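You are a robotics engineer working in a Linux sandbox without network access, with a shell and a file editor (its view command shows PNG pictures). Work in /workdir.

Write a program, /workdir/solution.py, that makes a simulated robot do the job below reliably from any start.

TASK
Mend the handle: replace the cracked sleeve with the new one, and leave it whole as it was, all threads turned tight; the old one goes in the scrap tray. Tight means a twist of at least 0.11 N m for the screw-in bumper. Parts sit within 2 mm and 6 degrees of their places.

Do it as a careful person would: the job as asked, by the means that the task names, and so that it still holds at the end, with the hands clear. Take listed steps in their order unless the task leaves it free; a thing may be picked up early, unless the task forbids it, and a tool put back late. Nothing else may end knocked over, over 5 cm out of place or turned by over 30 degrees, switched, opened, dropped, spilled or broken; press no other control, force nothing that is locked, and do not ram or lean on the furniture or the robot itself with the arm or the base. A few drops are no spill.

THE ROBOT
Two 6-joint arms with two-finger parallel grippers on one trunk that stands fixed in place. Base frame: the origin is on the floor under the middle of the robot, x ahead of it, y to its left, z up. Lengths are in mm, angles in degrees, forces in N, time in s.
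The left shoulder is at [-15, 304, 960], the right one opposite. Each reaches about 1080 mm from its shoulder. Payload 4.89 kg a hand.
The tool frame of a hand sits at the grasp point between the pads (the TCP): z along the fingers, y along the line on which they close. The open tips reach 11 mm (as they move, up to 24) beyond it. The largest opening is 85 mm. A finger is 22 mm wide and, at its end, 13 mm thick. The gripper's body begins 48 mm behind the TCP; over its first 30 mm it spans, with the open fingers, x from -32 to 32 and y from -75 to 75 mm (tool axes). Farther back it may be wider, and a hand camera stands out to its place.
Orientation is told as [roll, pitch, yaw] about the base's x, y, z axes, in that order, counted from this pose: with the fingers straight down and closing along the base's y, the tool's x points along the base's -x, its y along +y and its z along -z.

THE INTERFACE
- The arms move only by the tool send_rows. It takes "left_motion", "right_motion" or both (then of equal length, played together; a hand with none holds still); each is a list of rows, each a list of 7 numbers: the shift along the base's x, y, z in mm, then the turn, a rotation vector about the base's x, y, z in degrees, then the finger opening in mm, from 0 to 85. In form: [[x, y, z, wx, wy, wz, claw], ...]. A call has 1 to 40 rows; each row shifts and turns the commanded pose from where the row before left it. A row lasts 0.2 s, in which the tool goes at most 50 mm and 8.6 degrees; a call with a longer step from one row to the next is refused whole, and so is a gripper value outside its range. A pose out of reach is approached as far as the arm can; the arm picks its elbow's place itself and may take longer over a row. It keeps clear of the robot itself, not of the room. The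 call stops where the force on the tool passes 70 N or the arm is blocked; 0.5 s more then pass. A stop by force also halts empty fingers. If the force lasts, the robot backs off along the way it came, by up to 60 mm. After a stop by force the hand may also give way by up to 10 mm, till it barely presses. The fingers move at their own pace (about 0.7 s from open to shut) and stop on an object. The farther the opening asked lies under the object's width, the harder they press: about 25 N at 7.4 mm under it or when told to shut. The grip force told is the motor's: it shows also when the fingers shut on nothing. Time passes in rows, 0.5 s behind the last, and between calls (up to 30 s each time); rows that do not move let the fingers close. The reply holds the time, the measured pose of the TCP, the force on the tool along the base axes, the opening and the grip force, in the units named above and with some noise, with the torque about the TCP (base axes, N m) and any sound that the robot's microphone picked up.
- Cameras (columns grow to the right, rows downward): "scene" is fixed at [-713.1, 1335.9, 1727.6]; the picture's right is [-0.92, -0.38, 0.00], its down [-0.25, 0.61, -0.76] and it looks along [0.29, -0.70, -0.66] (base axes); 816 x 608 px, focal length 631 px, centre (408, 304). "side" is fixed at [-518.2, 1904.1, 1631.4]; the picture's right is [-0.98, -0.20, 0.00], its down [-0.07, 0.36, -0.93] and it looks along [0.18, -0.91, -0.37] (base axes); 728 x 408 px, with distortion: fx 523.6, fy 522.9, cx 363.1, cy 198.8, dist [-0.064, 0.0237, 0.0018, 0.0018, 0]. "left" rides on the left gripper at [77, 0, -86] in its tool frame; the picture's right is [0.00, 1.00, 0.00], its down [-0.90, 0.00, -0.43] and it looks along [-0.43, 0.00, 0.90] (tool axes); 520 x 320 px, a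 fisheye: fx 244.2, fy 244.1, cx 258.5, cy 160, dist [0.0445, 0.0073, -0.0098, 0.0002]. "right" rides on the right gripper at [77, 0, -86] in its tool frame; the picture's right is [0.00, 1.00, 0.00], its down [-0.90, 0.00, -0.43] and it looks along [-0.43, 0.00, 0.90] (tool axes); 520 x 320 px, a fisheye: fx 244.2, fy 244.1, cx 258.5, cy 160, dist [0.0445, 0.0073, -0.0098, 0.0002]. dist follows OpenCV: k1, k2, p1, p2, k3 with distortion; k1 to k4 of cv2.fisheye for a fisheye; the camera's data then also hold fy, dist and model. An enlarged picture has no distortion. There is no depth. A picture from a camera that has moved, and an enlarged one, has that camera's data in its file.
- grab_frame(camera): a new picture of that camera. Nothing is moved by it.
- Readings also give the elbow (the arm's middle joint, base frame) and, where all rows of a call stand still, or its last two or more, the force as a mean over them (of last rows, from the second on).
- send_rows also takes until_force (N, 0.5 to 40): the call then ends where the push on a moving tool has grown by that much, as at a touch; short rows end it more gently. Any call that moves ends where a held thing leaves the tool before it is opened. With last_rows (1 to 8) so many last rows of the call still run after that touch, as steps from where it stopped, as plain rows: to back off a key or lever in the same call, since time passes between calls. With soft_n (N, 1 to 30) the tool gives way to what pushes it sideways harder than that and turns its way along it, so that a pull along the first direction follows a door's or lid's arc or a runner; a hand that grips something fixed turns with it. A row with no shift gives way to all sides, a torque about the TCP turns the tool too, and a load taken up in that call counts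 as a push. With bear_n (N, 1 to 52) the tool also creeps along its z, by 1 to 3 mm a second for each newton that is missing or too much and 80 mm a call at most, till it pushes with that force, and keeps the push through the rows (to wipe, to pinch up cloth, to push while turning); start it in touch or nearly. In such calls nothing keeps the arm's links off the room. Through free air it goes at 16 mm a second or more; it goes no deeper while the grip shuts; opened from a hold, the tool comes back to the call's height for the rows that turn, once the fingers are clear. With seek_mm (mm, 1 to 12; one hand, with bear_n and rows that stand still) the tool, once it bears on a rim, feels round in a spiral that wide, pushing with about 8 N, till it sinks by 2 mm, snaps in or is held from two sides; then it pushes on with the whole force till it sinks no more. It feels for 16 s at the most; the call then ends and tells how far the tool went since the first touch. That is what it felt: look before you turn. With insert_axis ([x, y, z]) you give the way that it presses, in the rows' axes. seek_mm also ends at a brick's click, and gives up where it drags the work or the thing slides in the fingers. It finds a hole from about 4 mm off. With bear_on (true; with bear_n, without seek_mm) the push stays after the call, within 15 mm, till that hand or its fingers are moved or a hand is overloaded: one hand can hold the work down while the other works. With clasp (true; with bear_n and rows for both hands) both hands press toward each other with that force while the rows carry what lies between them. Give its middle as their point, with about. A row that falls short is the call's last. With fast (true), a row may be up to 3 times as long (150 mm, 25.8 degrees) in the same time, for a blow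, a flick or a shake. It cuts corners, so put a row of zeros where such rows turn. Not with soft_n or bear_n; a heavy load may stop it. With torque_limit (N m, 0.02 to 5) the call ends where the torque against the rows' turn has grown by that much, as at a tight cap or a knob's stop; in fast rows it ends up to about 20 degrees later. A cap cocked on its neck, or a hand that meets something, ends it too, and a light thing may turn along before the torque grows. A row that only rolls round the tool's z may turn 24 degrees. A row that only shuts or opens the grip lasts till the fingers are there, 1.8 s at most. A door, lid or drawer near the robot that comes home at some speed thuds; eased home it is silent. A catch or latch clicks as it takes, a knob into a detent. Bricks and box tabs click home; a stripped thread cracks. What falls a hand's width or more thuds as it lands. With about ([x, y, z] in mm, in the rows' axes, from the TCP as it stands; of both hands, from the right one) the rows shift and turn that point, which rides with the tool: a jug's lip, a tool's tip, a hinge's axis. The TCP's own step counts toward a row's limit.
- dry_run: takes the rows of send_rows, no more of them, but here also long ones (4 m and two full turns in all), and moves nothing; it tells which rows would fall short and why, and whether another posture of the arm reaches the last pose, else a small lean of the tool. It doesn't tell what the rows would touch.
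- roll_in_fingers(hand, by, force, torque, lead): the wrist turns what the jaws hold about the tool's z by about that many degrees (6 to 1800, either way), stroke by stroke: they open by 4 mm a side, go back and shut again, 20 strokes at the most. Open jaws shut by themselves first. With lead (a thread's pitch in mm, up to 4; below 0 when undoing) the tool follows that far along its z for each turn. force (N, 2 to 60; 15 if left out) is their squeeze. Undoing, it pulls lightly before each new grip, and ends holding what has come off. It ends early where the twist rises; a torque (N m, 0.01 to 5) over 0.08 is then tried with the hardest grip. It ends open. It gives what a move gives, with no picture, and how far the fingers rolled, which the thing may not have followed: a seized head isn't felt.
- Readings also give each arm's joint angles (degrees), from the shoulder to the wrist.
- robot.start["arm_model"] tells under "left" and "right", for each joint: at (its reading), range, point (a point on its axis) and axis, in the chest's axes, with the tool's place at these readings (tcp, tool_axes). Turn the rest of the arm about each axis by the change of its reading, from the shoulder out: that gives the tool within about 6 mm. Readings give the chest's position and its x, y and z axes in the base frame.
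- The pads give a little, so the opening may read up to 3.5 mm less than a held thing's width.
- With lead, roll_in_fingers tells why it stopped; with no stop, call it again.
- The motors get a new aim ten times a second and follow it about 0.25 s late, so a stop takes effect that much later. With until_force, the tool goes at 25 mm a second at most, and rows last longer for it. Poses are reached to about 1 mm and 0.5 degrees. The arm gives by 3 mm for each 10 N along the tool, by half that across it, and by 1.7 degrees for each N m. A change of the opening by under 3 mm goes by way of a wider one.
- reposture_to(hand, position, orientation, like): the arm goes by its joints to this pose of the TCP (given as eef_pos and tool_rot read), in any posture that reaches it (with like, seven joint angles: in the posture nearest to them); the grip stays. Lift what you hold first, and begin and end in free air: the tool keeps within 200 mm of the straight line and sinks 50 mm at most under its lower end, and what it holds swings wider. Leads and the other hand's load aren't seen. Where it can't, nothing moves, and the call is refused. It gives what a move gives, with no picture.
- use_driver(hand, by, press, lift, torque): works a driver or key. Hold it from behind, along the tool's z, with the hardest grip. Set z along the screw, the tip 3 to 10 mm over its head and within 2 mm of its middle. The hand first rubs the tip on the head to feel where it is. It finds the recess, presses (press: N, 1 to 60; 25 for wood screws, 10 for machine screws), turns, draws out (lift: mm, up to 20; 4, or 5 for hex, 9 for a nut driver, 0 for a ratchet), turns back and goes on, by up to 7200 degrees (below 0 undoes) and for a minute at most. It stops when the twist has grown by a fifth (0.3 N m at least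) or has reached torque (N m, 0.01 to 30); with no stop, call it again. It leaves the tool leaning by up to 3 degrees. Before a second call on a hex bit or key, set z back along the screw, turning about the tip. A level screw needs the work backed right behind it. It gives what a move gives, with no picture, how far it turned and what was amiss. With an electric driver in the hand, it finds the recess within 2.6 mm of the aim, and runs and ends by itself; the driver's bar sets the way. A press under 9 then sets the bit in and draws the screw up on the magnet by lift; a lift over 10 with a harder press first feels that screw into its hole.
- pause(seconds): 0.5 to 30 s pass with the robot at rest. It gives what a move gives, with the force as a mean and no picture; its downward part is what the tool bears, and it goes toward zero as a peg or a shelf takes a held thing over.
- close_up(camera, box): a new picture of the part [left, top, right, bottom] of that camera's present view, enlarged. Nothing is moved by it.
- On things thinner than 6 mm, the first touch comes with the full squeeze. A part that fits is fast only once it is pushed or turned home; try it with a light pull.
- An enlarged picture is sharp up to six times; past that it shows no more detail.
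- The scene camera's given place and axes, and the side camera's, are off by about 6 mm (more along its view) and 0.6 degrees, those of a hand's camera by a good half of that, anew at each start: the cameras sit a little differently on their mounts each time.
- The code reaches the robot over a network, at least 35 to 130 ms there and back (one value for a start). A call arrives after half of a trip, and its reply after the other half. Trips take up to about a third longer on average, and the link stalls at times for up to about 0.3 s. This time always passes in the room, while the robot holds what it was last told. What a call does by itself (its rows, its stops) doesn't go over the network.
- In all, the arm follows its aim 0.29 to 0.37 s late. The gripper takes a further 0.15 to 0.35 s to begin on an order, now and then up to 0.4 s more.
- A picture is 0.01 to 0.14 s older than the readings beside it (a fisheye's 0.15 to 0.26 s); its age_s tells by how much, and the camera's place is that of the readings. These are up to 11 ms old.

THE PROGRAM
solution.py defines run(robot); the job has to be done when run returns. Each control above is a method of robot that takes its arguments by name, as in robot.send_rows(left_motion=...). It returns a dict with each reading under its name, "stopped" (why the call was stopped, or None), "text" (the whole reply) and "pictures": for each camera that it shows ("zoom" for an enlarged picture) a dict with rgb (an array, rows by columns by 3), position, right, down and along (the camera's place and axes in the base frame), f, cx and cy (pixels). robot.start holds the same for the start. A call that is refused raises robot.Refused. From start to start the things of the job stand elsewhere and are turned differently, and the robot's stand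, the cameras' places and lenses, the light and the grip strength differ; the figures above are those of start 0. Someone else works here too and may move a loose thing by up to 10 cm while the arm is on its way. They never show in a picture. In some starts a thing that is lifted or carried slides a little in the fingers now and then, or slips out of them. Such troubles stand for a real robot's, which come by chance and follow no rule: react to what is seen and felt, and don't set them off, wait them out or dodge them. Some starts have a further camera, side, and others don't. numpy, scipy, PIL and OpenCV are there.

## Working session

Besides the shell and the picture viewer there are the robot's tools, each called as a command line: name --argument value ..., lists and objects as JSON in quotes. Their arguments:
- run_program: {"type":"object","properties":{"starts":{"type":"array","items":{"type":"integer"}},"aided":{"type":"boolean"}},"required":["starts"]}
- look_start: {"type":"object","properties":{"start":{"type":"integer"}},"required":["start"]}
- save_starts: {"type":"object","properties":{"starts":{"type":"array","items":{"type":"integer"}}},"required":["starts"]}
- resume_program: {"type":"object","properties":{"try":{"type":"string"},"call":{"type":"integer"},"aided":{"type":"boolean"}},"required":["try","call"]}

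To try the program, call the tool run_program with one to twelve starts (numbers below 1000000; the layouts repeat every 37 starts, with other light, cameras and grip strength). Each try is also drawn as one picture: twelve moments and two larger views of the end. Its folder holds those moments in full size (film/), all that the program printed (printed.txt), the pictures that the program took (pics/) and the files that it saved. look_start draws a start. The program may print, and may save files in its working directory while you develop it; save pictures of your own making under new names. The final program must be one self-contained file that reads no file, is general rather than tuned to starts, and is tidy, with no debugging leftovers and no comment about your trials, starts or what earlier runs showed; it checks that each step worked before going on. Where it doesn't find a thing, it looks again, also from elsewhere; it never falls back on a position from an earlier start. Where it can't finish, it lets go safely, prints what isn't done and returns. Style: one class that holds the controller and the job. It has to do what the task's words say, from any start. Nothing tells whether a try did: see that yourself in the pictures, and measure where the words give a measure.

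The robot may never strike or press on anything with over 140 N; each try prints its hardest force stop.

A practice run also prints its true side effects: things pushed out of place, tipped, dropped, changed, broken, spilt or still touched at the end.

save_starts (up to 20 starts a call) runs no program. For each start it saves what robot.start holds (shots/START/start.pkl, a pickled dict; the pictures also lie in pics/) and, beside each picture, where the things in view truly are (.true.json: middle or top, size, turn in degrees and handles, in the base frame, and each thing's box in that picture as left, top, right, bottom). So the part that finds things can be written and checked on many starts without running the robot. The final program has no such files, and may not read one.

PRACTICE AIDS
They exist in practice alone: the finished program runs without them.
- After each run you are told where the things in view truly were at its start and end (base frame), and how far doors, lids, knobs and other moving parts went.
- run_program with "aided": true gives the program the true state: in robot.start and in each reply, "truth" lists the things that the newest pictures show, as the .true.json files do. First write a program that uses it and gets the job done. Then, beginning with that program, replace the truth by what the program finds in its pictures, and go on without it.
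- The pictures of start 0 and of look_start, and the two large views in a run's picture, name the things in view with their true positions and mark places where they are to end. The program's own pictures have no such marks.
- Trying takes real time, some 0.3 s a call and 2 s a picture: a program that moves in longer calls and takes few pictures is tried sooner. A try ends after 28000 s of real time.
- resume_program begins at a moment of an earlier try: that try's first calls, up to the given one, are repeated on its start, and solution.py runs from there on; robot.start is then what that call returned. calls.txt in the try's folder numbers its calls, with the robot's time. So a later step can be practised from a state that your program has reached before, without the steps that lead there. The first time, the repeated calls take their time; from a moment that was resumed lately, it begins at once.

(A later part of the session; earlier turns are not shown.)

```bash
cd /workdir && sed -n 980,1280p solution.py
```

```text
    def pull_off(self, pile, target):
        """Take the top pile off the handle, so that it can be stood at a target."""
        foot = self.seat(self.fitted[:-len(pile)], pile)
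        pose = np.r_[self.bench[:3] + (foot + self.length(pile) / 2) * UP, 0, 0]
        plan = self.plan_grasp(pile, pose, BENCH_HEIGHT + foot + 1.5, target, [0], ["handle"])
        if plan is None:
            raise self.Stuck(f"there is no way to take the {NAME[pile[0]]} off")
        grasp, lean, _ = plan
        over = np.r_[grasp[:2], BENCH_HEIGHT + TENON_TOP + (58 + self.undone if "bumper" in pile else 36), grasp[3:]]
        if self.on_axis(self.aim) and abs(self.pose()[4]) + abs(grasp[4]) < 2:
            self.spin(grasp[3] - self.pose()[3])
        else:
            self.travel(over)
        self.fitted, self.tight = self.fitted[:-len(pile)], False
        self.note_handle()
        self.lift(pile, pose, grasp, lean, self.entry(pile) - foot + 18)

    @staticmethod
    def seat(under, pile):
        """The height over the bench at which a pile rests on these parts of the handle."""
        return {"cap": CAP_SEAT, "bumper": HEAD_SEAT + THREAD}.get(pile[0], SEAT + sum(LENGTH[name] for name in under))

    @staticmethod
    def entry(pile):
        """The height of a pile's foot at which it begins to go onto the handle."""
        return HEAD_SEAT + SCREW if pile == ("bumper",) else TENON_TOP

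    def bring(self, middle, lean, rise, skip=()):
        """Carry the load to a height over where its middle is to be; gives the hand's pose down there."""
        poses = self.around(middle, self.load.offset, [lean - self.load.lean])
        wishes = {"yaw": self.pose()[3] - self.ahead}
        if lean % 180:  # with its top end toward the robot, a pile is easiest to stand up
            wishes = {"yaw": 0 if lean > 0 else np.copysign(150, wishes["yaw"]), "per_yaw": 0.3}
        pose = self.best(poses, self.gap + 25, skip, (10, rise), **wishes)
        self.travel(pose + rise * Z)
        self.check_load()
        return pose

    def release(self, rise):
        self.set_gap(self.width(self.load.pile) + 16)
        self.load = None
        self.follow(self.pose() + rise * Z, 15)

    def set_down(self, spot, lean):
        """Put the load down at a spot, with this lean."""
        middle = np.r_[spot[:2], self.floor_under(spot) + self.rest_height(self.load.pile, lean)]
        pose = self.bring(middle, lean, 50)
        if self.in_tray(spot):
            self.check_tray()
        else:
            self.check_spot(np.r_[spot[:2], BENCH_HEIGHT])
        self.feel(pose - 8 * Z, 3)
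        pile = self.load.pile
        self.release(60)
        self.note(pile, self.pile_shape(pile, lean == 0), [*middle, pose[3] + 180 * (lean < 0), abs(lean)])

    def free_spot(self, tilt=0):
        """A spot on the mat, away from other things, where a hand with this tilt has room."""
        spots = self.on_bench(self.grid(np.arange(-160, 121, 20), np.arange(-180, 81, 20), 25)).reshape(-1, 3)
        costs = 0.15 * np.linalg.norm(spots - self.on_bench([-20, -40, 0]), axis=1)
        costs -= np.minimum(self.thing_distance(spots), 75)
        for spot in self.cluttered:
            costs += BARRED * (np.linalg.norm(spots - spot, axis=1) < 80)
        best = np.argsort(costs)[:40]
        room = [self.costs(self.around(spots[k] + 10 * UP, tilts=[tilt]), 50, rises=(0, 60)).min() for k in best]
        return spots[best[np.argmin(costs[best] + room)]]

    def seek(self, lowest):
        """Feel round on a rim till the load sinks in, and go on down."""
        self.send([], 5, bear_n=10, seek_mm=4, insert_axis=[0, 0, -1])
        self.feel(np.r_[self.aim[:2], lowest, self.pose()[3:]], 8)

    def put_on(self, pile):
        """Slip the load onto the handle. Where it doesn't go home at once, feel for the way and go in again."""
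        seat = self.seat(self.fitted, pile)
        middle, depth = self.bench[:3] + (seat + self.length(pile) / 2) * UP, self.entry(pile) - seat
        pose = self.bring(middle, 0, depth + 22, ["handle"])
        aim = pose
        for attempt in range(4):
            self.settle(aim + (depth + 12) * Z, 1, 2)
            self.feel(aim - 4 * Z, 6)
            if self.tool()[0][2] > pose[2] + depth / 2:
                self.seek(pose[2] - 4)
            self.check_hold()
            x, y, short = self.tool()[0] - pose[:3]
            entered = short < depth - 3 and np.hypot(x, y) < 7
            if entered and short < (4 if "bumper" in pile and attempt < 3 else depth / 2):
                return self.release(depth / 2 + 35)
            self.follow(np.r_[self.aim[:2], pose[2] + depth + 12, pose[3:]], 10)
            if entered:
                aim = pose + x * X + y * Y
            elif attempt:
                break
        raise self.Mishap(f"the {NAME[pile[0]]} won't go onto the handle")

    def withdraw(self):
        """Draw the hand straight up, if it is down among the things."""
        clear = BENCH_HEIGHT + (210 if self.on_axis(self.aim) else 110)
        if self.aim[2] < clear - 25 or self.thing_distance(self.aim[None])[0] < 32:
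            self.follow(np.r_[self.aim[:2], max(clear, self.aim[2] + 30), self.pose()[3:]], 15)

    def empty_hand(self):
        """After a mishap: set down what the fingers still hold, open them and draw the hand up."""
        if self.load:
            self.send([])
            foot = self.load_pose()[2] - BENCH_HEIGHT - self.length(self.load.pile) / 2
            on_handle = self.on_axis(self.aim) and foot < self.entry(self.load.pile) - 4
            if self.holds(self.load.pile) and not on_handle:
                pile = self.load.pile
                self.withdraw()
                self.set_down(self.free_spot(), 90 * round((self.pose()[4] + self.load.lean) / 90))
                del self.things[pile]
        self.let_go()

    def let_go(self):
        """Lower whatever is between the fingers till it rests on something, open them and draw the hand up."""
        if self.load and self.reading("finger_gap") > self.gap + 2:
            self.feel(np.r_[self.aim[:2], BENCH_HEIGHT + 24, self.pose()[3:]], 3)
            if self.on_axis(self.aim):
                self.seek(BENCH_HEIGHT + SEAT + 24)
        self.load = None
        if self.gap < 47:
            self.set_gap(47)
        self.withdraw()

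    # ---- the bumper's thread
    def reach_bumper(self, yaw):
        top = HEAD_SEAT + LENGTH["bumper"] + max(self.undone, 0)
        grasp = np.r_[self.bench[:3] + (top + 12) * UP, self.ahead + yaw, 0]
        self.travel(grasp + 22 * Z)
        self.set_gap(40)
        if self.feel(grasp, 8):
            raise self.Mishap("the fingers met something on their way to the bumper")
        self.settle(grasp)

    def straighten_bumper(self):
        """Squeeze the head from two sides, so that a screw that stands beside its hole drops in."""
        grasp = np.r_[self.bench[:3] + (TENON_TOP + SCREW + LENGTH["bumper"] + 9) * UP, self.ahead, 0]
        self.travel(grasp + 22 * Z)
        for turn in (-45, 45, -45):
            self.follow(grasp + turn * HEADING)
            self.set_gap(24)
            self.set_gap(65)

    def unscrew(self):
        """Turn the bumper out, stroke by stroke, till a light pull finds it free."""
        self.reach_bumper(-150)
        self.tight = False
        for _ in range(12):
            self.grip(("bumper",))
            rise = min(PITCH * 300 / 360, max(THREAD - self.undone, 0))
            self.spin(300, rise)
            self.undone += rise
            pose = self.pose()
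            free = self.undone > THREAD - 1 and not self.feel(pose + 8 * Z, 8)
            self.follow(pose)
            self.set_gap(36)
            if free:
                return
            self.spin(-300)
        raise self.Stuck("the bumper won't come out")

    def screw_in(self):
        """Run the bumper in by long strokes, then tighten it to a set twist."""
        self.reach_bumper(150)
        while self.undone > 2:
            self.grip(("bumper",))
            seated = self.spin(-300, -PITCH * 300 / 360, torque_limit=0.08)
            self.undone = 0 if seated else self.undone - PITCH * 300 / 360
            self.set_gap(36)
            self.spin(self.ahead + (150 if self.undone > 2 else 0) - self.pose()[3])
        for _ in range(3):
            self.state = self.robot.roll_in_fingers(hand=self.hand, by=900, force=20, torque=0.25, lead=PITCH)
            self.aim, self.aim_axes = self.tool()
            self.tight = "rose to the torque" in (self.state["stopped"] or "")
            if self.tight:
                break
        self.set_gap(47)
        self.follow(self.pose() + 35 * Z, 15)
        if not self.tight:
            raise self.Mishap("the bumper didn't come tight")

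    # ---- the job
    def turn_up(self, pile):
        """Move a pile to a free spot, and nearer to upright where that can be done; False if it can't be had."""
        spot, lean = self.free_spot(45), self.things[pile].pose[4]
        upright = [] if pile == ("bumper",) else [[0] if pile[0] == "cap" else [0, 180]]
        lying = [[self.side_lean(pile), -self.side_lean(pile)]]
        for leans in {0: [[0]], 180: lying + [[180]]}.get(lean, upright + lying):
            if (new_lean := self.pick_up(pile, spot, leans)) is not None:
                self.set_down(spot, new_lean)
                if lean:
                    del self.things[pile]
                return True
        return False

    def drag(self, pile):
        """Draw a pile that the fingers can't get round toward free room, under their shut tips."""
        pose = self.things[pile].pose
        ways = self.frame(np.arange(0, 360, 15))[:, :, 0]
        room = self.thing_distance(pose[:3] + np.multiply.outer([12, 24, 48], ways), [pile])
        way = ways[np.argmax(np.minimum(room, 50).sum(0))]
        top = pose[:3] + 4 * way + self.rest_height(pile, 180 - pose[4]) * UP
        poses, shift = self.around(top, (0, 0, self.tip_reach(0)), range(-40, 41, 10)), np.r_[45 * way, 0, 0]
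        costs = self.costs(poses, 0, [pile], (4, 40)) + self.costs(poses + shift, 0, [pile], (4, 40))
        if costs.min() >= BARRED:
            raise self.Stuck(f"the {NAME[pile[0]]} lies out of reach")
        grasp = poses[np.argmin(costs)]
        self.set_gap(0)
        self.travel(grasp + 40 * Z)
        del self.things[pile]
        self.feel(grasp - 6 * Z, 3)
        self.follow(self.pose() + shift, 4, bear_n=5)
        self.follow(self.pose() + 50 * Z, 15)

    def fit_next(self):
        """Put the next part on the handle; or first turn it up, move away what is in the way, or drag it clear."""
        pile = self.pile_with(MENDED[len(self.fitted)])
        pose = self.things[pile].pose
        target = self.bench[:3] + (self.seat(self.fitted, pile) + (52 if pile == ("new",) else 24)) * UP
        if (pose[4] == 0 or pile == ("bumper",)) and self.pick_up(pile, target, [0]) is not None:
            return self.put_on(pile)
        gaps = {other: np.linalg.norm(self.things[other].pose[:3] - pose[:3]) for other in self.piles()}
        near = [other for other in sorted(gaps, key=gaps.get) if gaps[other] < 65 and other != ("old",)]
        if not any(self.turn_up(other) for other in near):
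            self.drag(pile)

    def step(self):
        """Look, and do what is next; True once the job is whole."""
        self.empty_hand()
        if not self.measured:
            self.measure_handle()
        self.inspect_handle()
        self.take_stock()
        right = next(count for count in range(5, -1, -1) if self.fitted[:count] == MENDED[:count])
        wrong = self.fitted[right:]
        if self.undone > THREAD + 4:
            self.straighten_bumper()
        elif wrong == ("old",):
            tray = self.things["tray"].pose[:3]
            self.pull_off(wrong, tray + 56 * UP)
            self.set_down(tray, 0)
        elif wrong:
            spot = self.free_spot()
            if "bumper" in wrong:
                self.unscrew()
            self.pull_off(tuple(name for name in wrong if name != "old"), spot)
            self.set_down(spot, 0)
        elif not self.in_tray(self.things["old",].pose[:3]):
            tray = self.things["tray"].pose[:3]
            lean = self.pick_up(("old",), tray + 35 * UP, [0, 90, -90])
            if lean is None:
                self.drag(("old",))
            else:
                self.set_down(tray, lean)
        elif self.fitted != MENDED:
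            self.fit_next()
        elif not self.tight:
            self.screw_in()
        elif self.undone > 3:
            self.unscrew()
        else:
            return True
        return False

    def work(self):
        self.find_bench()
        self.choose_arm()
        for _ in range(60):
            try:
                if self.step():
                    return
            except (self.Mishap, self.robot.Refused) as mishap:
                print(f"Looking again, as {mishap}.")
                self.mishaps, self.doubtful = self.mishaps + 1, self.mishaps > 0
                if self.mishaps > 15:
                    break
        raise self.Stuck("the job makes no headway")

    def left_to_do(self):
        old = self.things.get(("old",))
        done = {"the cracked sleeve isn't in the tray": old and self.in_tray(old.pose[:3])}
        for count, name in enumerate(MENDED, 1):
            done[f"the {NAME[name]} isn't fitted"] = self.fitted[:count] == MENDED[:count]
        done["the bumper isn't tightened"] = self.tight
        return [text for text in done if not done[text]] or ["the last check"]

    def mend(self):
        try:
            self.work()
            print("The handle is mended and the cracked sleeve is in the tray.")
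        except Exception as trouble:  # whatever the trouble, the hand must let go safely
            print(f"Giving up, as {trouble}. Not done: {'; '.join(self.left_to_do())}.")
            for ending in (self.empty_hand, self.let_go) if self.hand else ():
                    return ending()


def run(robot):
    HandleMender(robot).mend()
```

run_program --starts '[200,201,202,203,204,205,206,207,208,209,210,211]'

```text
start 200: the program ran to its end; ended at 442 s after 203 calls; force stops 0; side effects: none; picture: runs/028_start200/film.png
truly, at the start (base frame, mm): sleeve middle [952.0, 109.0, 772.0], turned 54.0 degrees; black stitch ring middle [879.0, 299.0, 853.0], turned -45.0 degrees; cream butt cap middle [879.0, 299.0, 872.0], turned -45.0 degrees; screw-in bumper middle [879.0, 299.0, 875.0], turned -45.0 degrees; cracked sleeve middle [879.0, 299.0, 818.0], turned -45.0 degrees; scrap tray top [815.0, 162.0, 744.0], turned 169.0 degrees; cream joint collar middle [503.0, 491.0, 766.0], turned -45.0 degrees; purple stitch ring middle [465.0, 529.0, 761.0], turned -45.0 degrees; black joint ring middle [542.0, 453.0, 760.0], turned -45.0 degrees; nickel joint pin middle [618.0, 376.0, 788.0], turned -45.0 degrees; brass joint ring middle [580.0, 414.0, 760.0], turned -45.0 degrees; joint parts board middle [561.0, 434.0, 755.0], turned -45.0 degrees; blue chalk box middle [402.0, 628.0, 751.0], turned -37.0 degrees; red joint protector middle [656.0, 338.0, 774.0], turned -45.0 degrees; green tip tin middle [469.0, 695.0, 748.0], turned -51.0 degrees
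truly, at the end (base frame, mm): sleeve middle [879.0, 299.0, 818.0], turned 53.0 degrees; black stitch ring middle [878.0, 299.0, 853.0], turned -44.0 degrees; red trim ring middle [878.0, 299.0, 858.0], turned -44.0 degrees; cream butt cap middle [878.0, 299.0, 872.0], turned -44.0 degrees; screw-in bumper middle [879.0, 299.0, 875.0], turned 178.0 degrees; cracked sleeve middle [814.0, 161.0, 776.0], turned -45.0 degrees; scrap tray top [815.0, 162.0, 744.0], turned 169.0 degrees; scrap tray middle [815.0, 162.0, 754.0], turned 169.0 degrees; red joint protector middle [656.0, 338.0, 774.0], turned -45.0 degrees; nickel joint pin middle [618.0, 376.0, 788.0], turned -45.0 degrees; handle leaflet middle [1147.0, 433.0, 873.0], turned -45.0 degrees; brass joint ring middle [580.0, 414.0, 760.0], turned -45.0 degrees
The handle is mended and the cracked sleeve is in the tray.

start 201: the program ran to its end; ended at 469 s after 217 calls; force stops 0; side effects: none; picture: runs/028_start201/film.png
truly, at the start (base frame, mm): sleeve middle [694.0, 229.0, 772.0], turned -20.0 degrees; cream butt cap middle [844.0, 264.0, 872.0], turned -45.0 degrees; screw-in bumper middle [844.0, 264.0, 875.0], turned -45.0 degrees; cracked sleeve middle [844.0, 264.0, 818.0], turned -45.0 degrees; scrap tray top [937.0, 128.0, 744.0], turned -139.0 degrees; nickel joint pin middle [583.0, 341.0, 788.0], turned -45.0 degrees; red joint protector middle [621.0, 303.0, 774.0], turned -45.0 degrees; brass joint ring middle [544.0, 379.0, 760.0], turned -45.0 degrees; black joint ring middle [506.0, 417.0, 760.0], turned -45.0 degrees; cream joint collar middle [468.0, 455.0, 766.0], turned -45.0 degrees; joint parts board middle [525.0, 398.0, 755.0], turned -45.0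 degrees; purple stitch ring middle [430.0, 494.0, 761.0], turned -45.0 degrees; pin joint leaflet middle [807.0, 701.0, 873.0], turned -45.0 degrees; blue chalk box middle [366.0, 593.0, 751.0], turned -37.0 degrees; green tip tin middle [433.0, 660.0, 748.0], turned -51.0 degrees
truly, at the end (base frame, mm): sleeve middle [843.0, 264.0, 818.0], turned -10.0 degrees; black stitch ring middle [844.0, 263.0, 853.0], turned -45.0 degrees; red trim ring middle [844.0, 263.0, 858.0], turned -45.0 degrees; cream butt cap middle [844.0, 263.0, 872.0], turned -45.0 degrees; screw-in bumper middle [844.0, 264.0, 875.0], turned 174.0 degrees; cracked sleeve middle [937.0, 127.0, 776.0], turned -45.0 degrees; scrap tray top [937.0, 128.0, 744.0], turned -139.0 degrees; scrap tray middle [937.0, 128.0, 754.0], turned -139.0 degrees; red joint protector middle [621.0, 303.0, 774.0], turned -45.0 degrees; nickel joint pin middle [583.0, 341.0, 788.0], turned -45.0 degrees; handle leaflet middle [1104.0, 380.0, 873.0], turned -49.0 degrees; brass joint ring middle [544.0, 379.0, 760.0], turned -45.0 degrees
The handle is mended and the cracked sleeve is in the tray.

start 202: the program ran to its end; ended at 468 s after 195 calls; force stops 0; side effects: none; picture: runs/028_start202/film.png
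truly, at the start (base frame, mm): sleeve middle [682.0, 290.0, 772.0], turned -110.0 degrees; cream butt cap middle [808.0, 370.0, 872.0], turned -45.0 degrees; screw-in bumper middle [808.0, 370.0, 875.0], turned -45.0 degrees; cracked sleeve middle [808.0, 370.0, 818.0], turned -45.0 degrees; scrap tray top [867.0, 221.0, 744.0], turned 13.0 degrees; cream joint collar middle [433.0, 562.0, 766.0], turned -45.0 degrees; nickel joint pin middle [547.0, 447.0, 788.0], turned -45.0 degrees; black joint ring middle [471.0, 523.0, 760.0], turned -45.0 degrees; purple stitch ring middle [394.0, 600.0, 761.0], turned -45.0 degrees; brass joint ring middle [509.0, 485.0, 760.0], turned -45.0 degrees; joint parts board middle [490.0, 504.0, 755.0], turned -45.0 degrees; red joint protector middle [585.0, 409.0, 774.0], turned -45.0 degrees; blue chalk box middle [331.0, 699.0, 751.0], turned -37.0 degrees
truly, at the end (base frame, mm): sleeve middle [808.0, 370.0, 818.0], turned -110.0 degrees; black stitch ring middle [808.0, 370.0, 853.0], turned -43.0 degrees; red trim ring middle [808.0, 370.0, 858.0], turned -43.0 degrees; cream butt cap middle [808.0, 370.0, 872.0], turned -43.0 degrees; screw-in bumper middle [808.0, 370.0, 875.0], turned 165.0 degrees; cracked sleeve middle [866.0, 220.0, 776.0], turned -43.0 degrees; scrap tray top [867.0, 221.0, 744.0], turned 13.0 degrees; scrap tray middle [867.0, 221.0, 754.0], turned 13.0 degrees; handle leaflet middle [1020.0, 429.0, 873.0], turned -42.0 degrees; red joint protector middle [585.0, 409.0, 774.0], turned -45.0 degrees; nickel joint pin middle [547.0, 447.0, 788.0], turned -45.0 degrees; brass joint ring middle [509.0, 485.0, 760.0], turned -45.0 degrees
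The handle is mended and the cracked sleeve is in the tray.

start 203: the program ran to its end; ended at 447 s after 201 calls; force stops 0; side effects: none; picture: runs/028_start203/film.png
truly, at the start (base frame, mm): sleeve middle [725.0, 205.0, 772.0], turned 143.0 degrees; black stitch ring middle [738.0, 370.0, 853.0], turned -45.0 degrees; cream butt cap middle [738.0, 370.0, 872.0], turned -45.0 degrees; screw-in bumper middle [738.0, 370.0, 875.0], turned -45.0 degrees; cracked sleeve middle [738.0, 370.0, 818.0], turned -45.0 degrees; scrap tray top [818.0, 250.0, 744.0], turned -135.0 degrees; nickel joint pin middle [477.0, 447.0, 788.0], turned -45.0 degrees; red joint protector middle [515.0, 409.0, 774.0], turned -45.0 degrees; brass joint ring middle [438.0, 485.0, 760.0], turned -45.0 degrees; black joint ring middle [400.0, 523.0, 760.0], turned -45.0 degrees; cream joint collar middle [362.0, 561.0, 766.0], turned -45.0 degrees; joint parts board middle [419.0, 504.0, 755.0], turned -45.0 degrees; purple stitch ring middle [324.0, 600.0, 761.0], turned -45.0 degrees
truly, at the end (base frame, mm): sleeve middle [737.0, 370.0, 818.0], turned 142.0 degrees; black stitch ring middle [738.0, 370.0, 853.0], turned -41.0 degrees; red trim ring middle [738.0, 370.0, 858.0], turned -41.0 degrees; cream butt cap middle [737.0, 370.0, 872.0], turned -38.0 degrees; screw-in bumper middle [738.0, 370.0, 875.0], turned 175.0 degrees; cracked sleeve middle [816.0, 251.0, 776.0], turned -42.0 degrees; scrap tray top [818.0, 250.0, 744.0], turned -135.0 degrees; scrap tray middle [818.0, 250.0, 754.0], turned -135.0 degrees; red joint protector middle [515.0, 409.0, 774.0], turned -45.0 degrees; nickel joint pin middle [477.0, 447.0, 788.0], turned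 -45.0 degrees; handle leaflet middle [1019.0, 495.0, 873.0], turned -47.0 degrees; brass joint ring middle [438.0, 485.0, 760.0], turned -45.0 degrees
The handle is mended and the cracked sleeve is in the tray.

start 204: the program ran to its end; ended at 467 s after 196 calls; force stops 0; side effects: none; picture: runs/028_start204/film.png
truly, at the start (base frame, mm): sleeve middle [761.0, 215.0, 772.0], turned 66.0 degrees; cream butt cap middle [808.0, 299.0, 872.0], turned -45.0 degrees; screw-in bumper middle [808.0, 299.0, 875.0], turned -45.0 degrees; cracked sleeve middle [808.0, 299.0, 818.0], turned -45.0 degrees; scrap tray top [902.0, 185.0, 744.0], turned 86.0 degrees; nickel joint pin middle [547.0, 376.0, 788.0], turned -45.0 degrees; brass joint ring middle [509.0, 414.0, 760.0], turned -45.0 degrees; black joint ring middle [471.0, 453.0, 760.0], turned -45.0 degrees; red joint protector middle [585.0, 338.0, 774.0], turned -45.0 degrees; cream joint collar middle [433.0, 491.0, 766.0], turned -45.0 degrees; pin joint leaflet middle [772.0, 737.0, 873.0], turned -45.0 degrees; joint parts board middle [490.0, 433.0, 755.0], turned -45.0 degrees
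truly, at the end (base frame, mm): sleeve middle [808.0, 299.0, 818.0], turned 77.0 degrees; black stitch ring middle [808.0, 299.0, 853.0], turned -60.0 degrees; red trim ring middle [808.0, 299.0, 858.0], turned -60.0 degrees; cream butt cap middle [808.0, 299.0, 872.0], turned -60.0 degrees; screw-in bumper middle [808.0, 299.0, 875.0], turned 155.0 degrees; cracked sleeve middle [903.0, 186.0, 776.0], turned -44.0 degrees; scrap tray top [902.0, 185.0, 744.0], turned 86.0 degrees; scrap tray middle [902.0, 185.0, 754.0], turned 86.0 degrees; red joint protector middle [585.0, 338.0, 774.0], turned -45.0 degrees; nickel joint pin middle [547.0, 376.0, 788.0], turned -45.0 degrees; brass joint ring middle [509.0, 414.0, 760.0], turned -45.0 degrees; handle leaflet middle [1113.0, 446.0, 873.0], turned -46.0 degrees
The handle is mended and the cracked sleeve is in the tray.

start 205: the program ran to its end; ended at 438 s after 201 calls; force stops 0; side effects: none; picture: runs/028_start205/film.png
truly, at the start (base frame, mm): sleeve middle [772.0, 205.0, 772.0], turned 66.0 degrees; cream butt cap middle [844.0, 264.0, 872.0], turned -45.0 degrees; screw-in bumper middle [844.0, 264.0, 875.0], turned -45.0 degrees; cracked sleeve middle [844.0, 264.0, 818.0], turned -45.0 degrees; scrap tray top [901.0, 102.0, 744.0], turned -79.0 degrees; nickel joint pin middle [583.0, 341.0, 788.0], turned -45.0 degrees; cream joint collar middle [468.0, 455.0, 766.0], turned -45.0 degrees; black joint ring middle [506.0, 417.0, 760.0], turned -45.0 degrees; brass joint ring middle [544.0, 379.0, 760.0], turned -45.0 degrees; purple stitch ring middle [430.0, 494.0, 761.0], turned -45.0 degrees; pin joint leaflet middle [807.0, 701.0, 873.0], turned -45.0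 degrees; joint parts board middle [525.0, 398.0, 755.0], turned -45.0 degrees; red joint protector middle [621.0, 303.0, 774.0], turned -45.0 degrees; green tip tin middle [433.0, 660.0, 748.0], turned -51.0 degrees; blue chalk box middle [366.0, 593.0, 751.0], turned -37.0 degrees
truly, at the end (base frame, mm): sleeve middle [843.0, 264.0, 818.0], turned 67.0 degrees; black stitch ring middle [844.0, 263.0, 853.0], turned -15.0 degrees; red trim ring middle [844.0, 263.0, 858.0], turned -15.0 degrees; cream butt cap middle [844.0, 263.0, 872.0], turned -15.0 degrees; screw-in bumper middle [844.0, 264.0, 875.0], turned -160.0 degrees; cracked sleeve middle [902.0, 101.0, 776.0], turned -45.0 degrees; scrap tray top [901.0, 102.0, 744.0], turned -79.0 degrees; scrap tray middle [901.0, 102.0, 754.0], turned -79.0 degrees; red joint protector middle [621.0, 303.0, 774.0], turned -45.0 degrees; handle leaflet middle [1067.0, 339.0, 873.0], turned -45.0 degrees; nickel joint pin middle [583.0, 341.0, 788.0], turned -45.0 degrees; brass joint ring middle [544.0, 379.0, 760.0], turned -45.0 degrees
The handle is mended and the cracked sleeve is in the tray.

start 206: the program ran to its end; ended at 448 s after 200 calls; force stops 0; side effects: none; picture: runs/028_start206/film.png
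truly, at the start (base frame, mm): sleeve middle [743.0, 302.0, 772.0], turned 158.0 degrees; cream butt cap middle [808.0, 370.0, 872.0], turned -45.0 degrees; screw-in bumper middle [808.0, 370.0, 875.0], turned -45.0 degrees; cracked sleeve middle [808.0, 370.0, 818.0], turned -45.0 degrees; scrap tray top [928.0, 292.0, 744.0], turned -45.0 degrees; nickel joint pin middle [547.0, 447.0, 788.0], turned -45.0 degrees; cream joint collar middle [433.0, 562.0, 766.0], turned -45.0 degrees; black joint ring middle [471.0, 523.0, 760.0], turned -45.0 degrees; brass joint ring middle [509.0, 485.0, 760.0], turned -45.0 degrees; joint parts board middle [490.0, 504.0, 755.0], turned -45.0 degrees; purple stitch ring middle [394.0, 600.0, 761.0], turned -45.0 degrees; red joint protector middle [585.0, 409.0, 774.0], turned -45.0 degrees
truly, at the end (base frame, mm): sleeve middle [808.0, 370.0, 818.0], turned 158.0 degrees; black stitch ring middle [808.0, 370.0, 853.0], turned -42.0 degrees; red trim ring middle [808.0, 370.0, 858.0], turned -42.0 degrees; cream butt cap middle [808.0, 370.0, 872.0], turned -38.0 degrees; screw-in bumper middle [808.0, 370.0, 875.0], turned -179.0 degrees; cracked sleeve middle [929.0, 291.0, 776.0], turned -42.0 degrees; scrap tray top [928.0, 292.0, 744.0], turned -45.0 degrees; scrap tray middle [928.0, 292.0, 754.0], turned -45.0 degrees; red joint protector middle [585.0, 409.0, 774.0], turned -45.0 degrees; nickel joint pin middle [547.0, 447.0, 788.0], turned -45.0 degrees; handle leaflet middle [1073.0, 482.0, 873.0], turned -48.0 degrees; brass joint ring middle [509.0, 485.0, 760.0], turned -45.0 degrees
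The handle is mended and the cracked sleeve is in the tray.

start 207: the program ran to its end; ended at 460 s after 201 calls; force stops 0; side effects: none; picture: runs/028_start207/film.png
truly, at the start (base frame, mm): sleeve middle [877.0, 151.0, 772.0], turned 97.0 degrees; cream butt cap middle [844.0, 334.0, 872.0], turned -45.0 degrees; screw-in bumper middle [844.0, 334.0, 875.0], turned -45.0 degrees; cracked sleeve middle [844.0, 334.0, 818.0], turned -45.0 degrees; scrap tray top [964.0, 257.0, 744.0], turned -45.0 degrees; cream joint collar middle [468.0, 526.0, 766.0], turned -45.0 degrees; nickel joint pin middle [583.0, 412.0, 788.0], turned -45.0 degrees; black joint ring middle [506.0, 488.0, 760.0], turned -45.0 degrees; purple stitch ring middle [430.0, 564.0, 761.0], turned -45.0 degrees; brass joint ring middle [544.0, 450.0, 760.0], turned -45.0 degrees; joint parts board middle [525.0, 469.0, 755.0], turned -45.0 degrees; red joint protector middle [621.0, 373.0, 774.0], turned -45.0 degrees; green tip tin middle [433.0, 730.0, 748.0], turned -51.0 degrees; blue chalk box middle [366.0, 663.0, 751.0], turned -37.0 degrees; pin joint leaflet middle [807.0, 772.0, 873.0], turned -45.0 degrees
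truly, at the end (base frame, mm): sleeve middle [844.0, 334.0, 818.0], turned 97.0 degrees; black stitch ring middle [844.0, 334.0, 853.0], turned -40.0 degrees; red trim ring middle [844.0, 334.0, 858.0], turned -40.0 degrees; cream butt cap middle [844.0, 334.0, 872.0], turned -41.0 degrees; screw-in bumper middle [844.0, 334.0, 875.0], turned -178.0 degrees; cracked sleeve middle [964.0, 255.0, 776.0], turned -42.0 degrees; scrap tray top [964.0, 257.0, 744.0], turned -45.0 degrees; scrap tray middle [964.0, 257.0, 754.0], turned -45.0 degrees; red joint protector middle [621.0, 373.0, 774.0], turned -45.0 degrees; nickel joint pin middle [583.0, 412.0, 788.0], turned -45.0 degrees; handle leaflet middle [1102.0, 451.0, 873.0], turned -45.0 degrees; brass joint ring middle [544.0, 450.0, 760.0], turned -45.0 degrees
The handle is mended and the cracked sleeve is in the tray.

start 208: the program ran to its end; ended at 462 s after 205 calls; force stops 0; side effects: none; picture: runs/028_start208/film.png
truly, at the start (base frame, mm): sleeve middle [593.0, -322.0, 772.0], turned 136.0 degrees; black stitch ring middle [733.0, -360.0, 853.0], turned -90.0 degrees; cream butt cap middle [733.0, -360.0, 872.0], turned -90.0 degrees; screw-in bumper middle [733.0, -360.0, 875.0], turned -90.0 degrees; cracked sleeve middle [733.0, -360.0, 818.0], turned -90.0 degrees; scrap tray top [725.0, -499.0, 744.0], turned 71.0 degrees; nickel joint pin middle [603.0, -121.0, 788.0], turned -90.0 degrees; black joint ring middle [603.0, -13.0, 760.0], turned -90.0 degrees; cream joint collar middle [603.0, 41.0, 766.0], turned -90.0 degrees; brass joint ring middle [603.0, -67.0, 760.0], turned -90.0 degrees; red joint protector middle [603.0, -175.0, 774.0], turned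 -90.0 degrees; joint parts board middle [603.0, -40.0, 755.0], turned -90.0 degrees; purple stitch ring middle [603.0, 95.0, 761.0], turned -90.0 degrees
truly, at the end (base frame, mm): sleeve middle [733.0, -360.0, 818.0], turned 124.0 degrees; black stitch ring middle [733.0, -360.0, 853.0], turned -74.0 degrees; red trim ring middle [733.0, -360.0, 858.0], turned -74.0 degrees; cream butt cap middle [733.0, -360.0, 872.0], turned -75.0 degrees; screw-in bumper middle [733.0, -360.0, 875.0], turned 141.0 degrees; cracked sleeve middle [725.0, -501.0, 776.0], turned 1.0 degrees; scrap tray top [725.0, -499.0, 744.0], turned 72.0 degrees; scrap tray middle [725.0, -499.0, 754.0], turned 72.0 degrees; red joint protector middle [603.0, -175.0, 774.0], turned -90.0 degrees; nickel joint pin middle [603.0, -121.0, 788.0], turned -90.0 degrees; handle leaflet middle [1019.0, -465.0, 873.0], turned -91.0 degrees; black joint ring middle [603.0, -13.0, 760.0], turned -90.0 degrees; cream joint collar middle [603.0, 41.0, 766.0], turned -90.0 degrees; brass joint ring middle [603.0, -67.0, 760.0], turned -90.0 degrees; joint parts board middle [603.0, -40.0, 755.0], turned -90.0 degrees; purple stitch ring middle [603.0, 95.0, 761.0], turned -90.0 degrees
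The handle is mended and the cracked sleeve is in the tray.

start 209: the program ran to its end; ended at 487 s after 211 calls; force stops 0; side effects: none; picture: runs/028_start209/film.png
truly, at the start (base frame, mm): sleeve middle [891.0, 325.0, 772.0], turned -128.0 degrees; black stitch ring middle [773.0, 334.0, 853.0], turned -45.0 degrees; red trim ring middle [773.0, 334.0, 858.0], turned -45.0 degrees; cream butt cap middle [773.0, 334.0, 872.0], turned -45.0 degrees; screw-in bumper middle [773.0, 334.0, 875.0], turned -45.0 degrees; cracked sleeve middle [773.0, 334.0, 818.0], turned -45.0 degrees; scrap tray top [680.0, 269.0, 744.0], turned -16.0 degrees; cream joint collar middle [397.0, 526.0, 766.0], turned -45.0 degrees; black joint ring middle [436.0, 488.0, 760.0], turned -45.0 degrees; nickel joint pin middle [512.0, 412.0, 788.0], turned -45.0 degrees; purple stitch ring middle [359.0, 564.0, 761.0], turned -45.0 degrees; brass joint ring middle [474.0, 450.0, 760.0], turned -45.0 degrees; joint parts board middle [455.0, 469.0, 755.0], turned -45.0 degrees; red joint protector middle [550.0, 373.0, 774.0], turned -45.0 degrees; blue chalk box middle [296.0, 663.0, 751.0], turned -37.0 degrees; green tip tin middle [363.0, 730.0, 748.0], turned -51.0 degrees
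truly, at the end (base frame, mm): sleeve middle [773.0, 335.0, 818.0], turned -129.0 degrees; black stitch ring middle [773.0, 334.0, 853.0], turned -41.0 degrees; red trim ring middle [773.0, 334.0, 858.0], turned -41.0 degrees; cream butt cap middle [773.0, 334.0, 872.0], turned -41.0 degrees; screw-in bumper middle [773.0, 334.0, 875.0], turned 160.0 degrees; cracked sleeve middle [679.0, 268.0, 776.0], turned -43.0 degrees; scrap tray top [680.0, 269.0, 744.0], turned -16.0 degrees; scrap tray middle [680.0, 269.0, 754.0], turned -16.0 degrees; red joint protector middle [550.0, 373.0, 774.0], turned -45.0 degrees; nickel joint pin middle [512.0, 412.0, 788.0], turned -45.0 degrees; handle leaflet middle [1041.0, 468.0, 873.0], turned -45.0 degrees; brass joint ring middle [474.0, 450.0, 760.0], turned -45.0 degrees
The handle is mended and the cracked sleeve is in the tray.

start 210: the program ran to its end; ended at 450 s after 200 calls; force stops 0; side effects: none; picture: runs/028_start210/film.png
truly, at the start (base frame, mm): sleeve middle [872.0, -7.0, 772.0], turned -109.0 degrees; black stitch ring middle [844.0, 264.0, 853.0], turned -45.0 degrees; cream butt cap middle [844.0, 264.0, 872.0], turned -45.0 degrees; screw-in bumper middle [844.0, 264.0, 875.0], turned -45.0 degrees; cracked sleeve middle [844.0, 264.0, 818.0], turned -45.0 degrees; scrap tray top [850.0, 123.0, 744.0], turned -133.0 degrees; cream joint collar middle [468.0, 455.0, 766.0], turned -45.0 degrees; pin joint leaflet middle [807.0, 701.0, 873.0], turned -45.0 degrees; nickel joint pin middle [583.0, 341.0, 788.0], turned -45.0 degrees; black joint ring middle [506.0, 417.0, 760.0], turned -45.0 degrees; purple stitch ring middle [430.0, 494.0, 761.0], turned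 -45.0 degrees; brass joint ring middle [544.0, 379.0, 760.0], turned -45.0 degrees; joint parts board middle [525.0, 398.0, 755.0], turned -45.0 degrees; green tip tin middle [433.0, 660.0, 748.0], turned -51.0 degrees; red joint protector middle [621.0, 303.0, 774.0], turned -45.0 degrees; blue chalk box middle [366.0, 593.0, 751.0], turned -37.0 degrees
truly, at the end (base frame, mm): sleeve middle [844.0, 264.0, 818.0], turned -108.0 degrees; black stitch ring middle [844.0, 264.0, 853.0], turned -44.0 degrees; red trim ring middle [844.0, 264.0, 858.0], turned -44.0 degrees; cream butt cap middle [844.0, 264.0, 872.0], turned -44.0 degrees; screw-in bumper middle [844.0, 264.0, 875.0], turned 172.0 degrees; cracked sleeve middle [849.0, 123.0, 776.0], turned -45.0 degrees; scrap tray top [850.0, 123.0, 744.0], turned -133.0 degrees; scrap tray middle [850.0, 123.0, 754.0], turned -133.0 degrees; red joint protector middle [621.0, 303.0, 774.0], turned -45.0 degrees; nickel joint pin middle [583.0, 341.0, 788.0], turned -45.0 degrees; handle leaflet middle [1122.0, 392.0, 873.0], turned -43.0 degrees; brass joint ring middle [544.0, 379.0, 760.0], turned -45.0 degrees
The handle is mended and the cracked sleeve is in the tray.

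start 211: the program ran to its end; ended at 434 s after 197 calls; force stops 0; side effects: none; picture: runs/028_start211/film.png
truly, at the start (base frame, mm): sleeve middle [863.0, 124.0, 772.0], turned 65.0 degrees; black stitch ring middle [773.0, 334.0, 853.0], turned -45.0 degrees; cream butt cap middle [773.0, 334.0, 872.0], turned -45.0 degrees; screw-in bumper middle [773.0, 334.0, 875.0], turned -45.0 degrees; cracked sleeve middle [773.0, 334.0, 818.0], turned -45.0 degrees; scrap tray top [701.0, 251.0, 744.0], turned 114.0 degrees; nickel joint pin middle [512.0, 412.0, 788.0], turned -45.0 degrees; black joint ring middle [436.0, 488.0, 760.0], turned -45.0 degrees; cream joint collar middle [397.0, 526.0, 766.0], turned -45.0 degrees; brass joint ring middle [474.0, 450.0, 760.0], turned -45.0 degrees; red joint protector middle [550.0, 373.0, 774.0], turned -45.0 degrees; joint parts board middle [455.0, 469.0, 755.0], turned -45.0 degrees; purple stitch ring middle [359.0, 564.0, 761.0], turned -45.0 degrees
truly, at the end (base frame, mm): sleeve middle [773.0, 334.0, 818.0], turned 65.0 degrees; black stitch ring middle [773.0, 334.0, 853.0], turned -43.0 degrees; red trim ring middle [773.0, 334.0, 858.0], turned -43.0 degrees; cream butt cap middle [773.0, 334.0, 872.0], turned -44.0 degrees; screw-in bumper middle [773.0, 334.0, 875.0], turned 172.0 degrees; cracked sleeve middle [703.0, 250.0, 776.0], turned -42.0 degrees; scrap tray top [701.0, 251.0, 744.0], turned 114.0 degrees; scrap tray middle [701.0, 251.0, 754.0], turned 114.0 degrees; red joint protector middle [550.0, 373.0, 774.0], turned -45.0 degrees; handle leaflet middle [1002.0, 415.0, 873.0], turned -46.0 degrees; nickel joint pin middle [512.0, 412.0, 788.0],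 turned -45.0 degrees; brass joint ring middle [474.0, 450.0, 760.0], turned -45.0 degrees
The handle is mended and the cracked sleeve is in the tray.
```

```bash
cd /workdir; ls runs/028_start200 | head; for d in runs/028_start*; do echo "$d: $(grep -c roll_in_fingers $d/calls.txt) rolls; $(grep roll_in_fingers $d/calls.txt | tail -1 | cut -c1-260)"; done; grep -il -E "crack|thud|strip" runs/028_start*/calls.txt; tail -8 runs/028_start208/calls.txt | cut -c1-220
```

```text
calls.txt
film
film.png
pics
printed.txt
solution.py
runs/028_start200: 1 rolls; 196 430.5 s roll_in_fingers
runs/028_start201: 1 rolls; 210 456.6 s roll_in_fingers
runs/028_start202: 1 rolls; 188 455.9 s roll_in_fingers
runs/028_start203: 1 rolls; 194 434.9 s roll_in_fingers
runs/028_start204: 1 rolls; 189 456.3 s roll_in_fingers
runs/028_start205: 1 rolls; 194 426.1 s roll_in_fingers
runs/028_start206: 1 rolls; 193 436.6 s roll_in_fingers
runs/028_start207: 1 rolls; 194 448.6 s roll_in_fingers
runs/028_start208: 1 rolls; 198 452.0 s roll_in_fingers
runs/028_start209: 1 rolls; 204 474.9 s roll_in_fingers
runs/028_start210: 1 rolls; 193 437.7 s roll_in_fingers
runs/028_start211: 1 rolls; 190 421.9 s roll_in_fingers
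198 452.0 s roll_in_fingers
199 453.3 s send_rows
200 455.0 s send_rows
201 456.6 s send_rows
202 459.0 s send_rows
203 459.0 s close_up
204 461.9 s send_rows
205 462.0 s grab_frame
```

View /workdir/runs/028_start208/film.png

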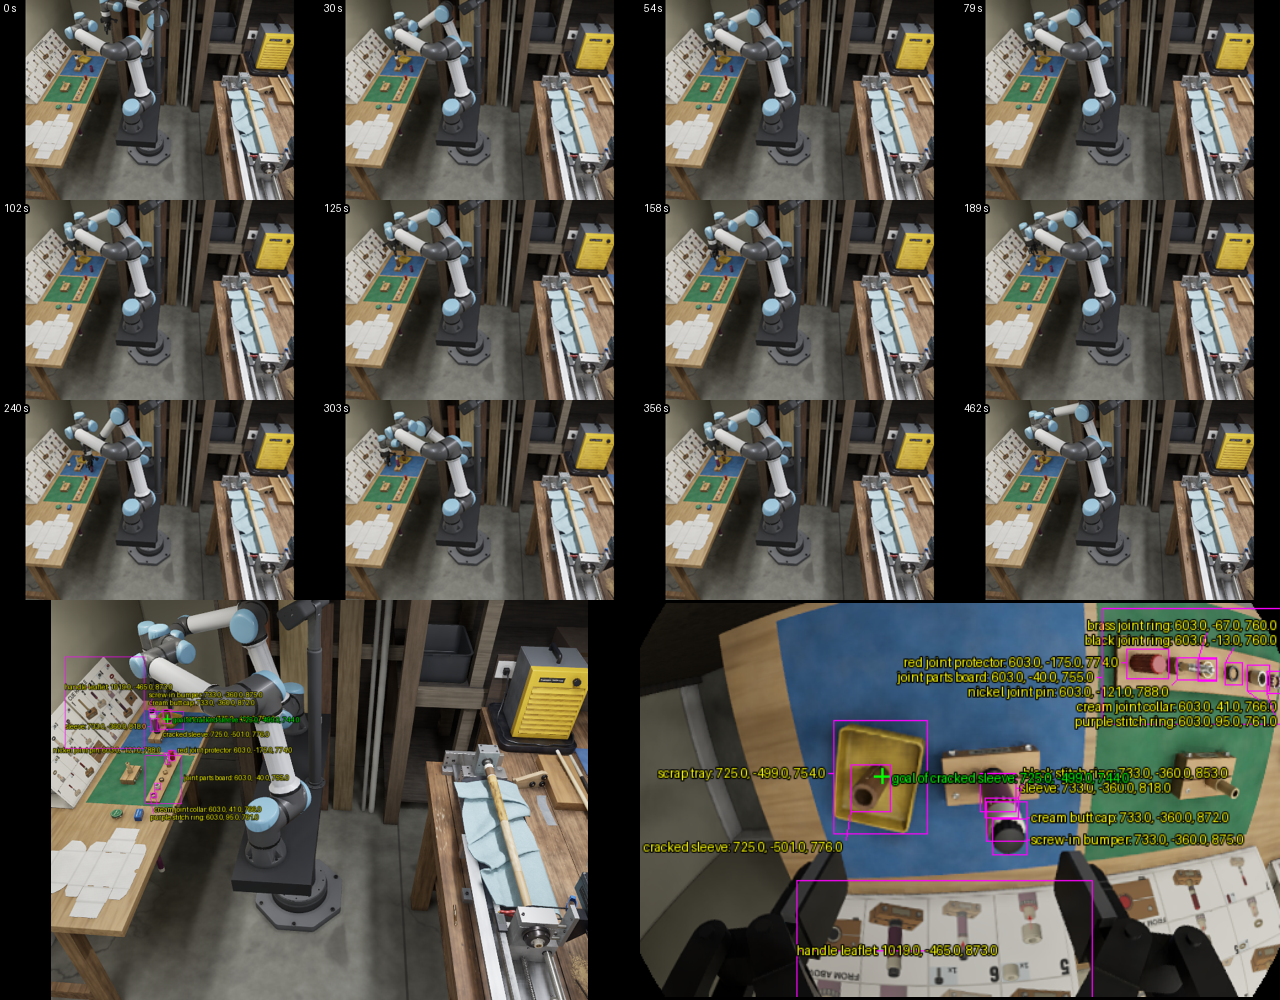

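View /workdir/runs/028_start205/film.png

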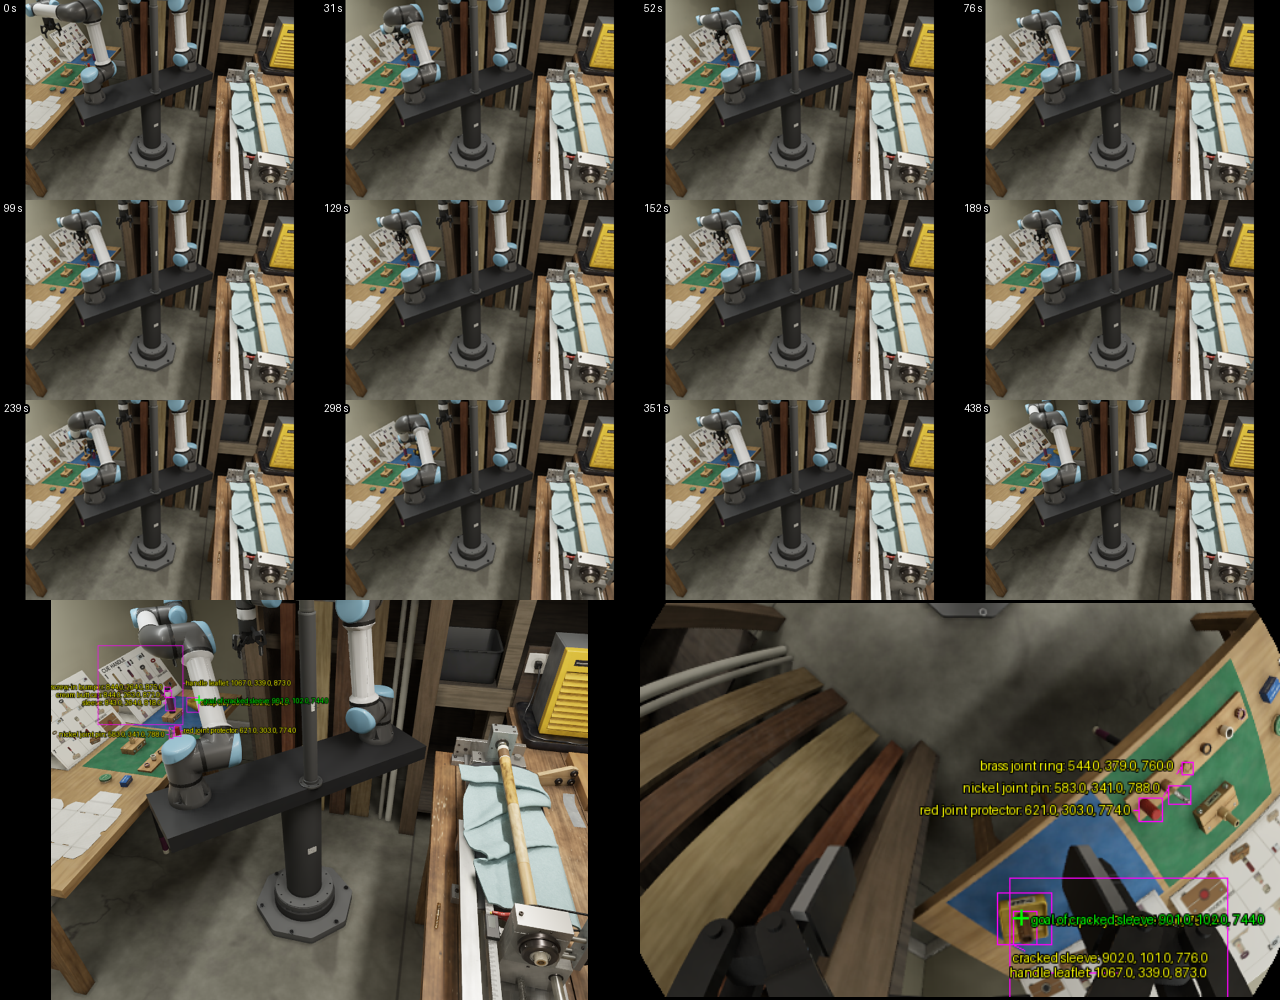

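```bash
cd /workdir && python3 - <<'E'
import glob
from PIL import Image, ImageDraw
ds=sorted(glob.glob('runs/028_start*'))
W=Image.new('RGB',(6*260,2*260))
for i,d in enumerate(ds):
    z=sorted(glob.glob(d+'/pics/*zoom*.png'))
    im=Image.open(z[-1]).convert('RGB').resize((260,260))
    ImageDraw.Draw(im).text((4,4),d[-3:]+' '+z[-1].split('/')[-1],fill=(255,255,0))
    W.paste(im,(i%6*260,i//6*260))
W.save('v/final028.png')
E
```

```text
(no output)
```

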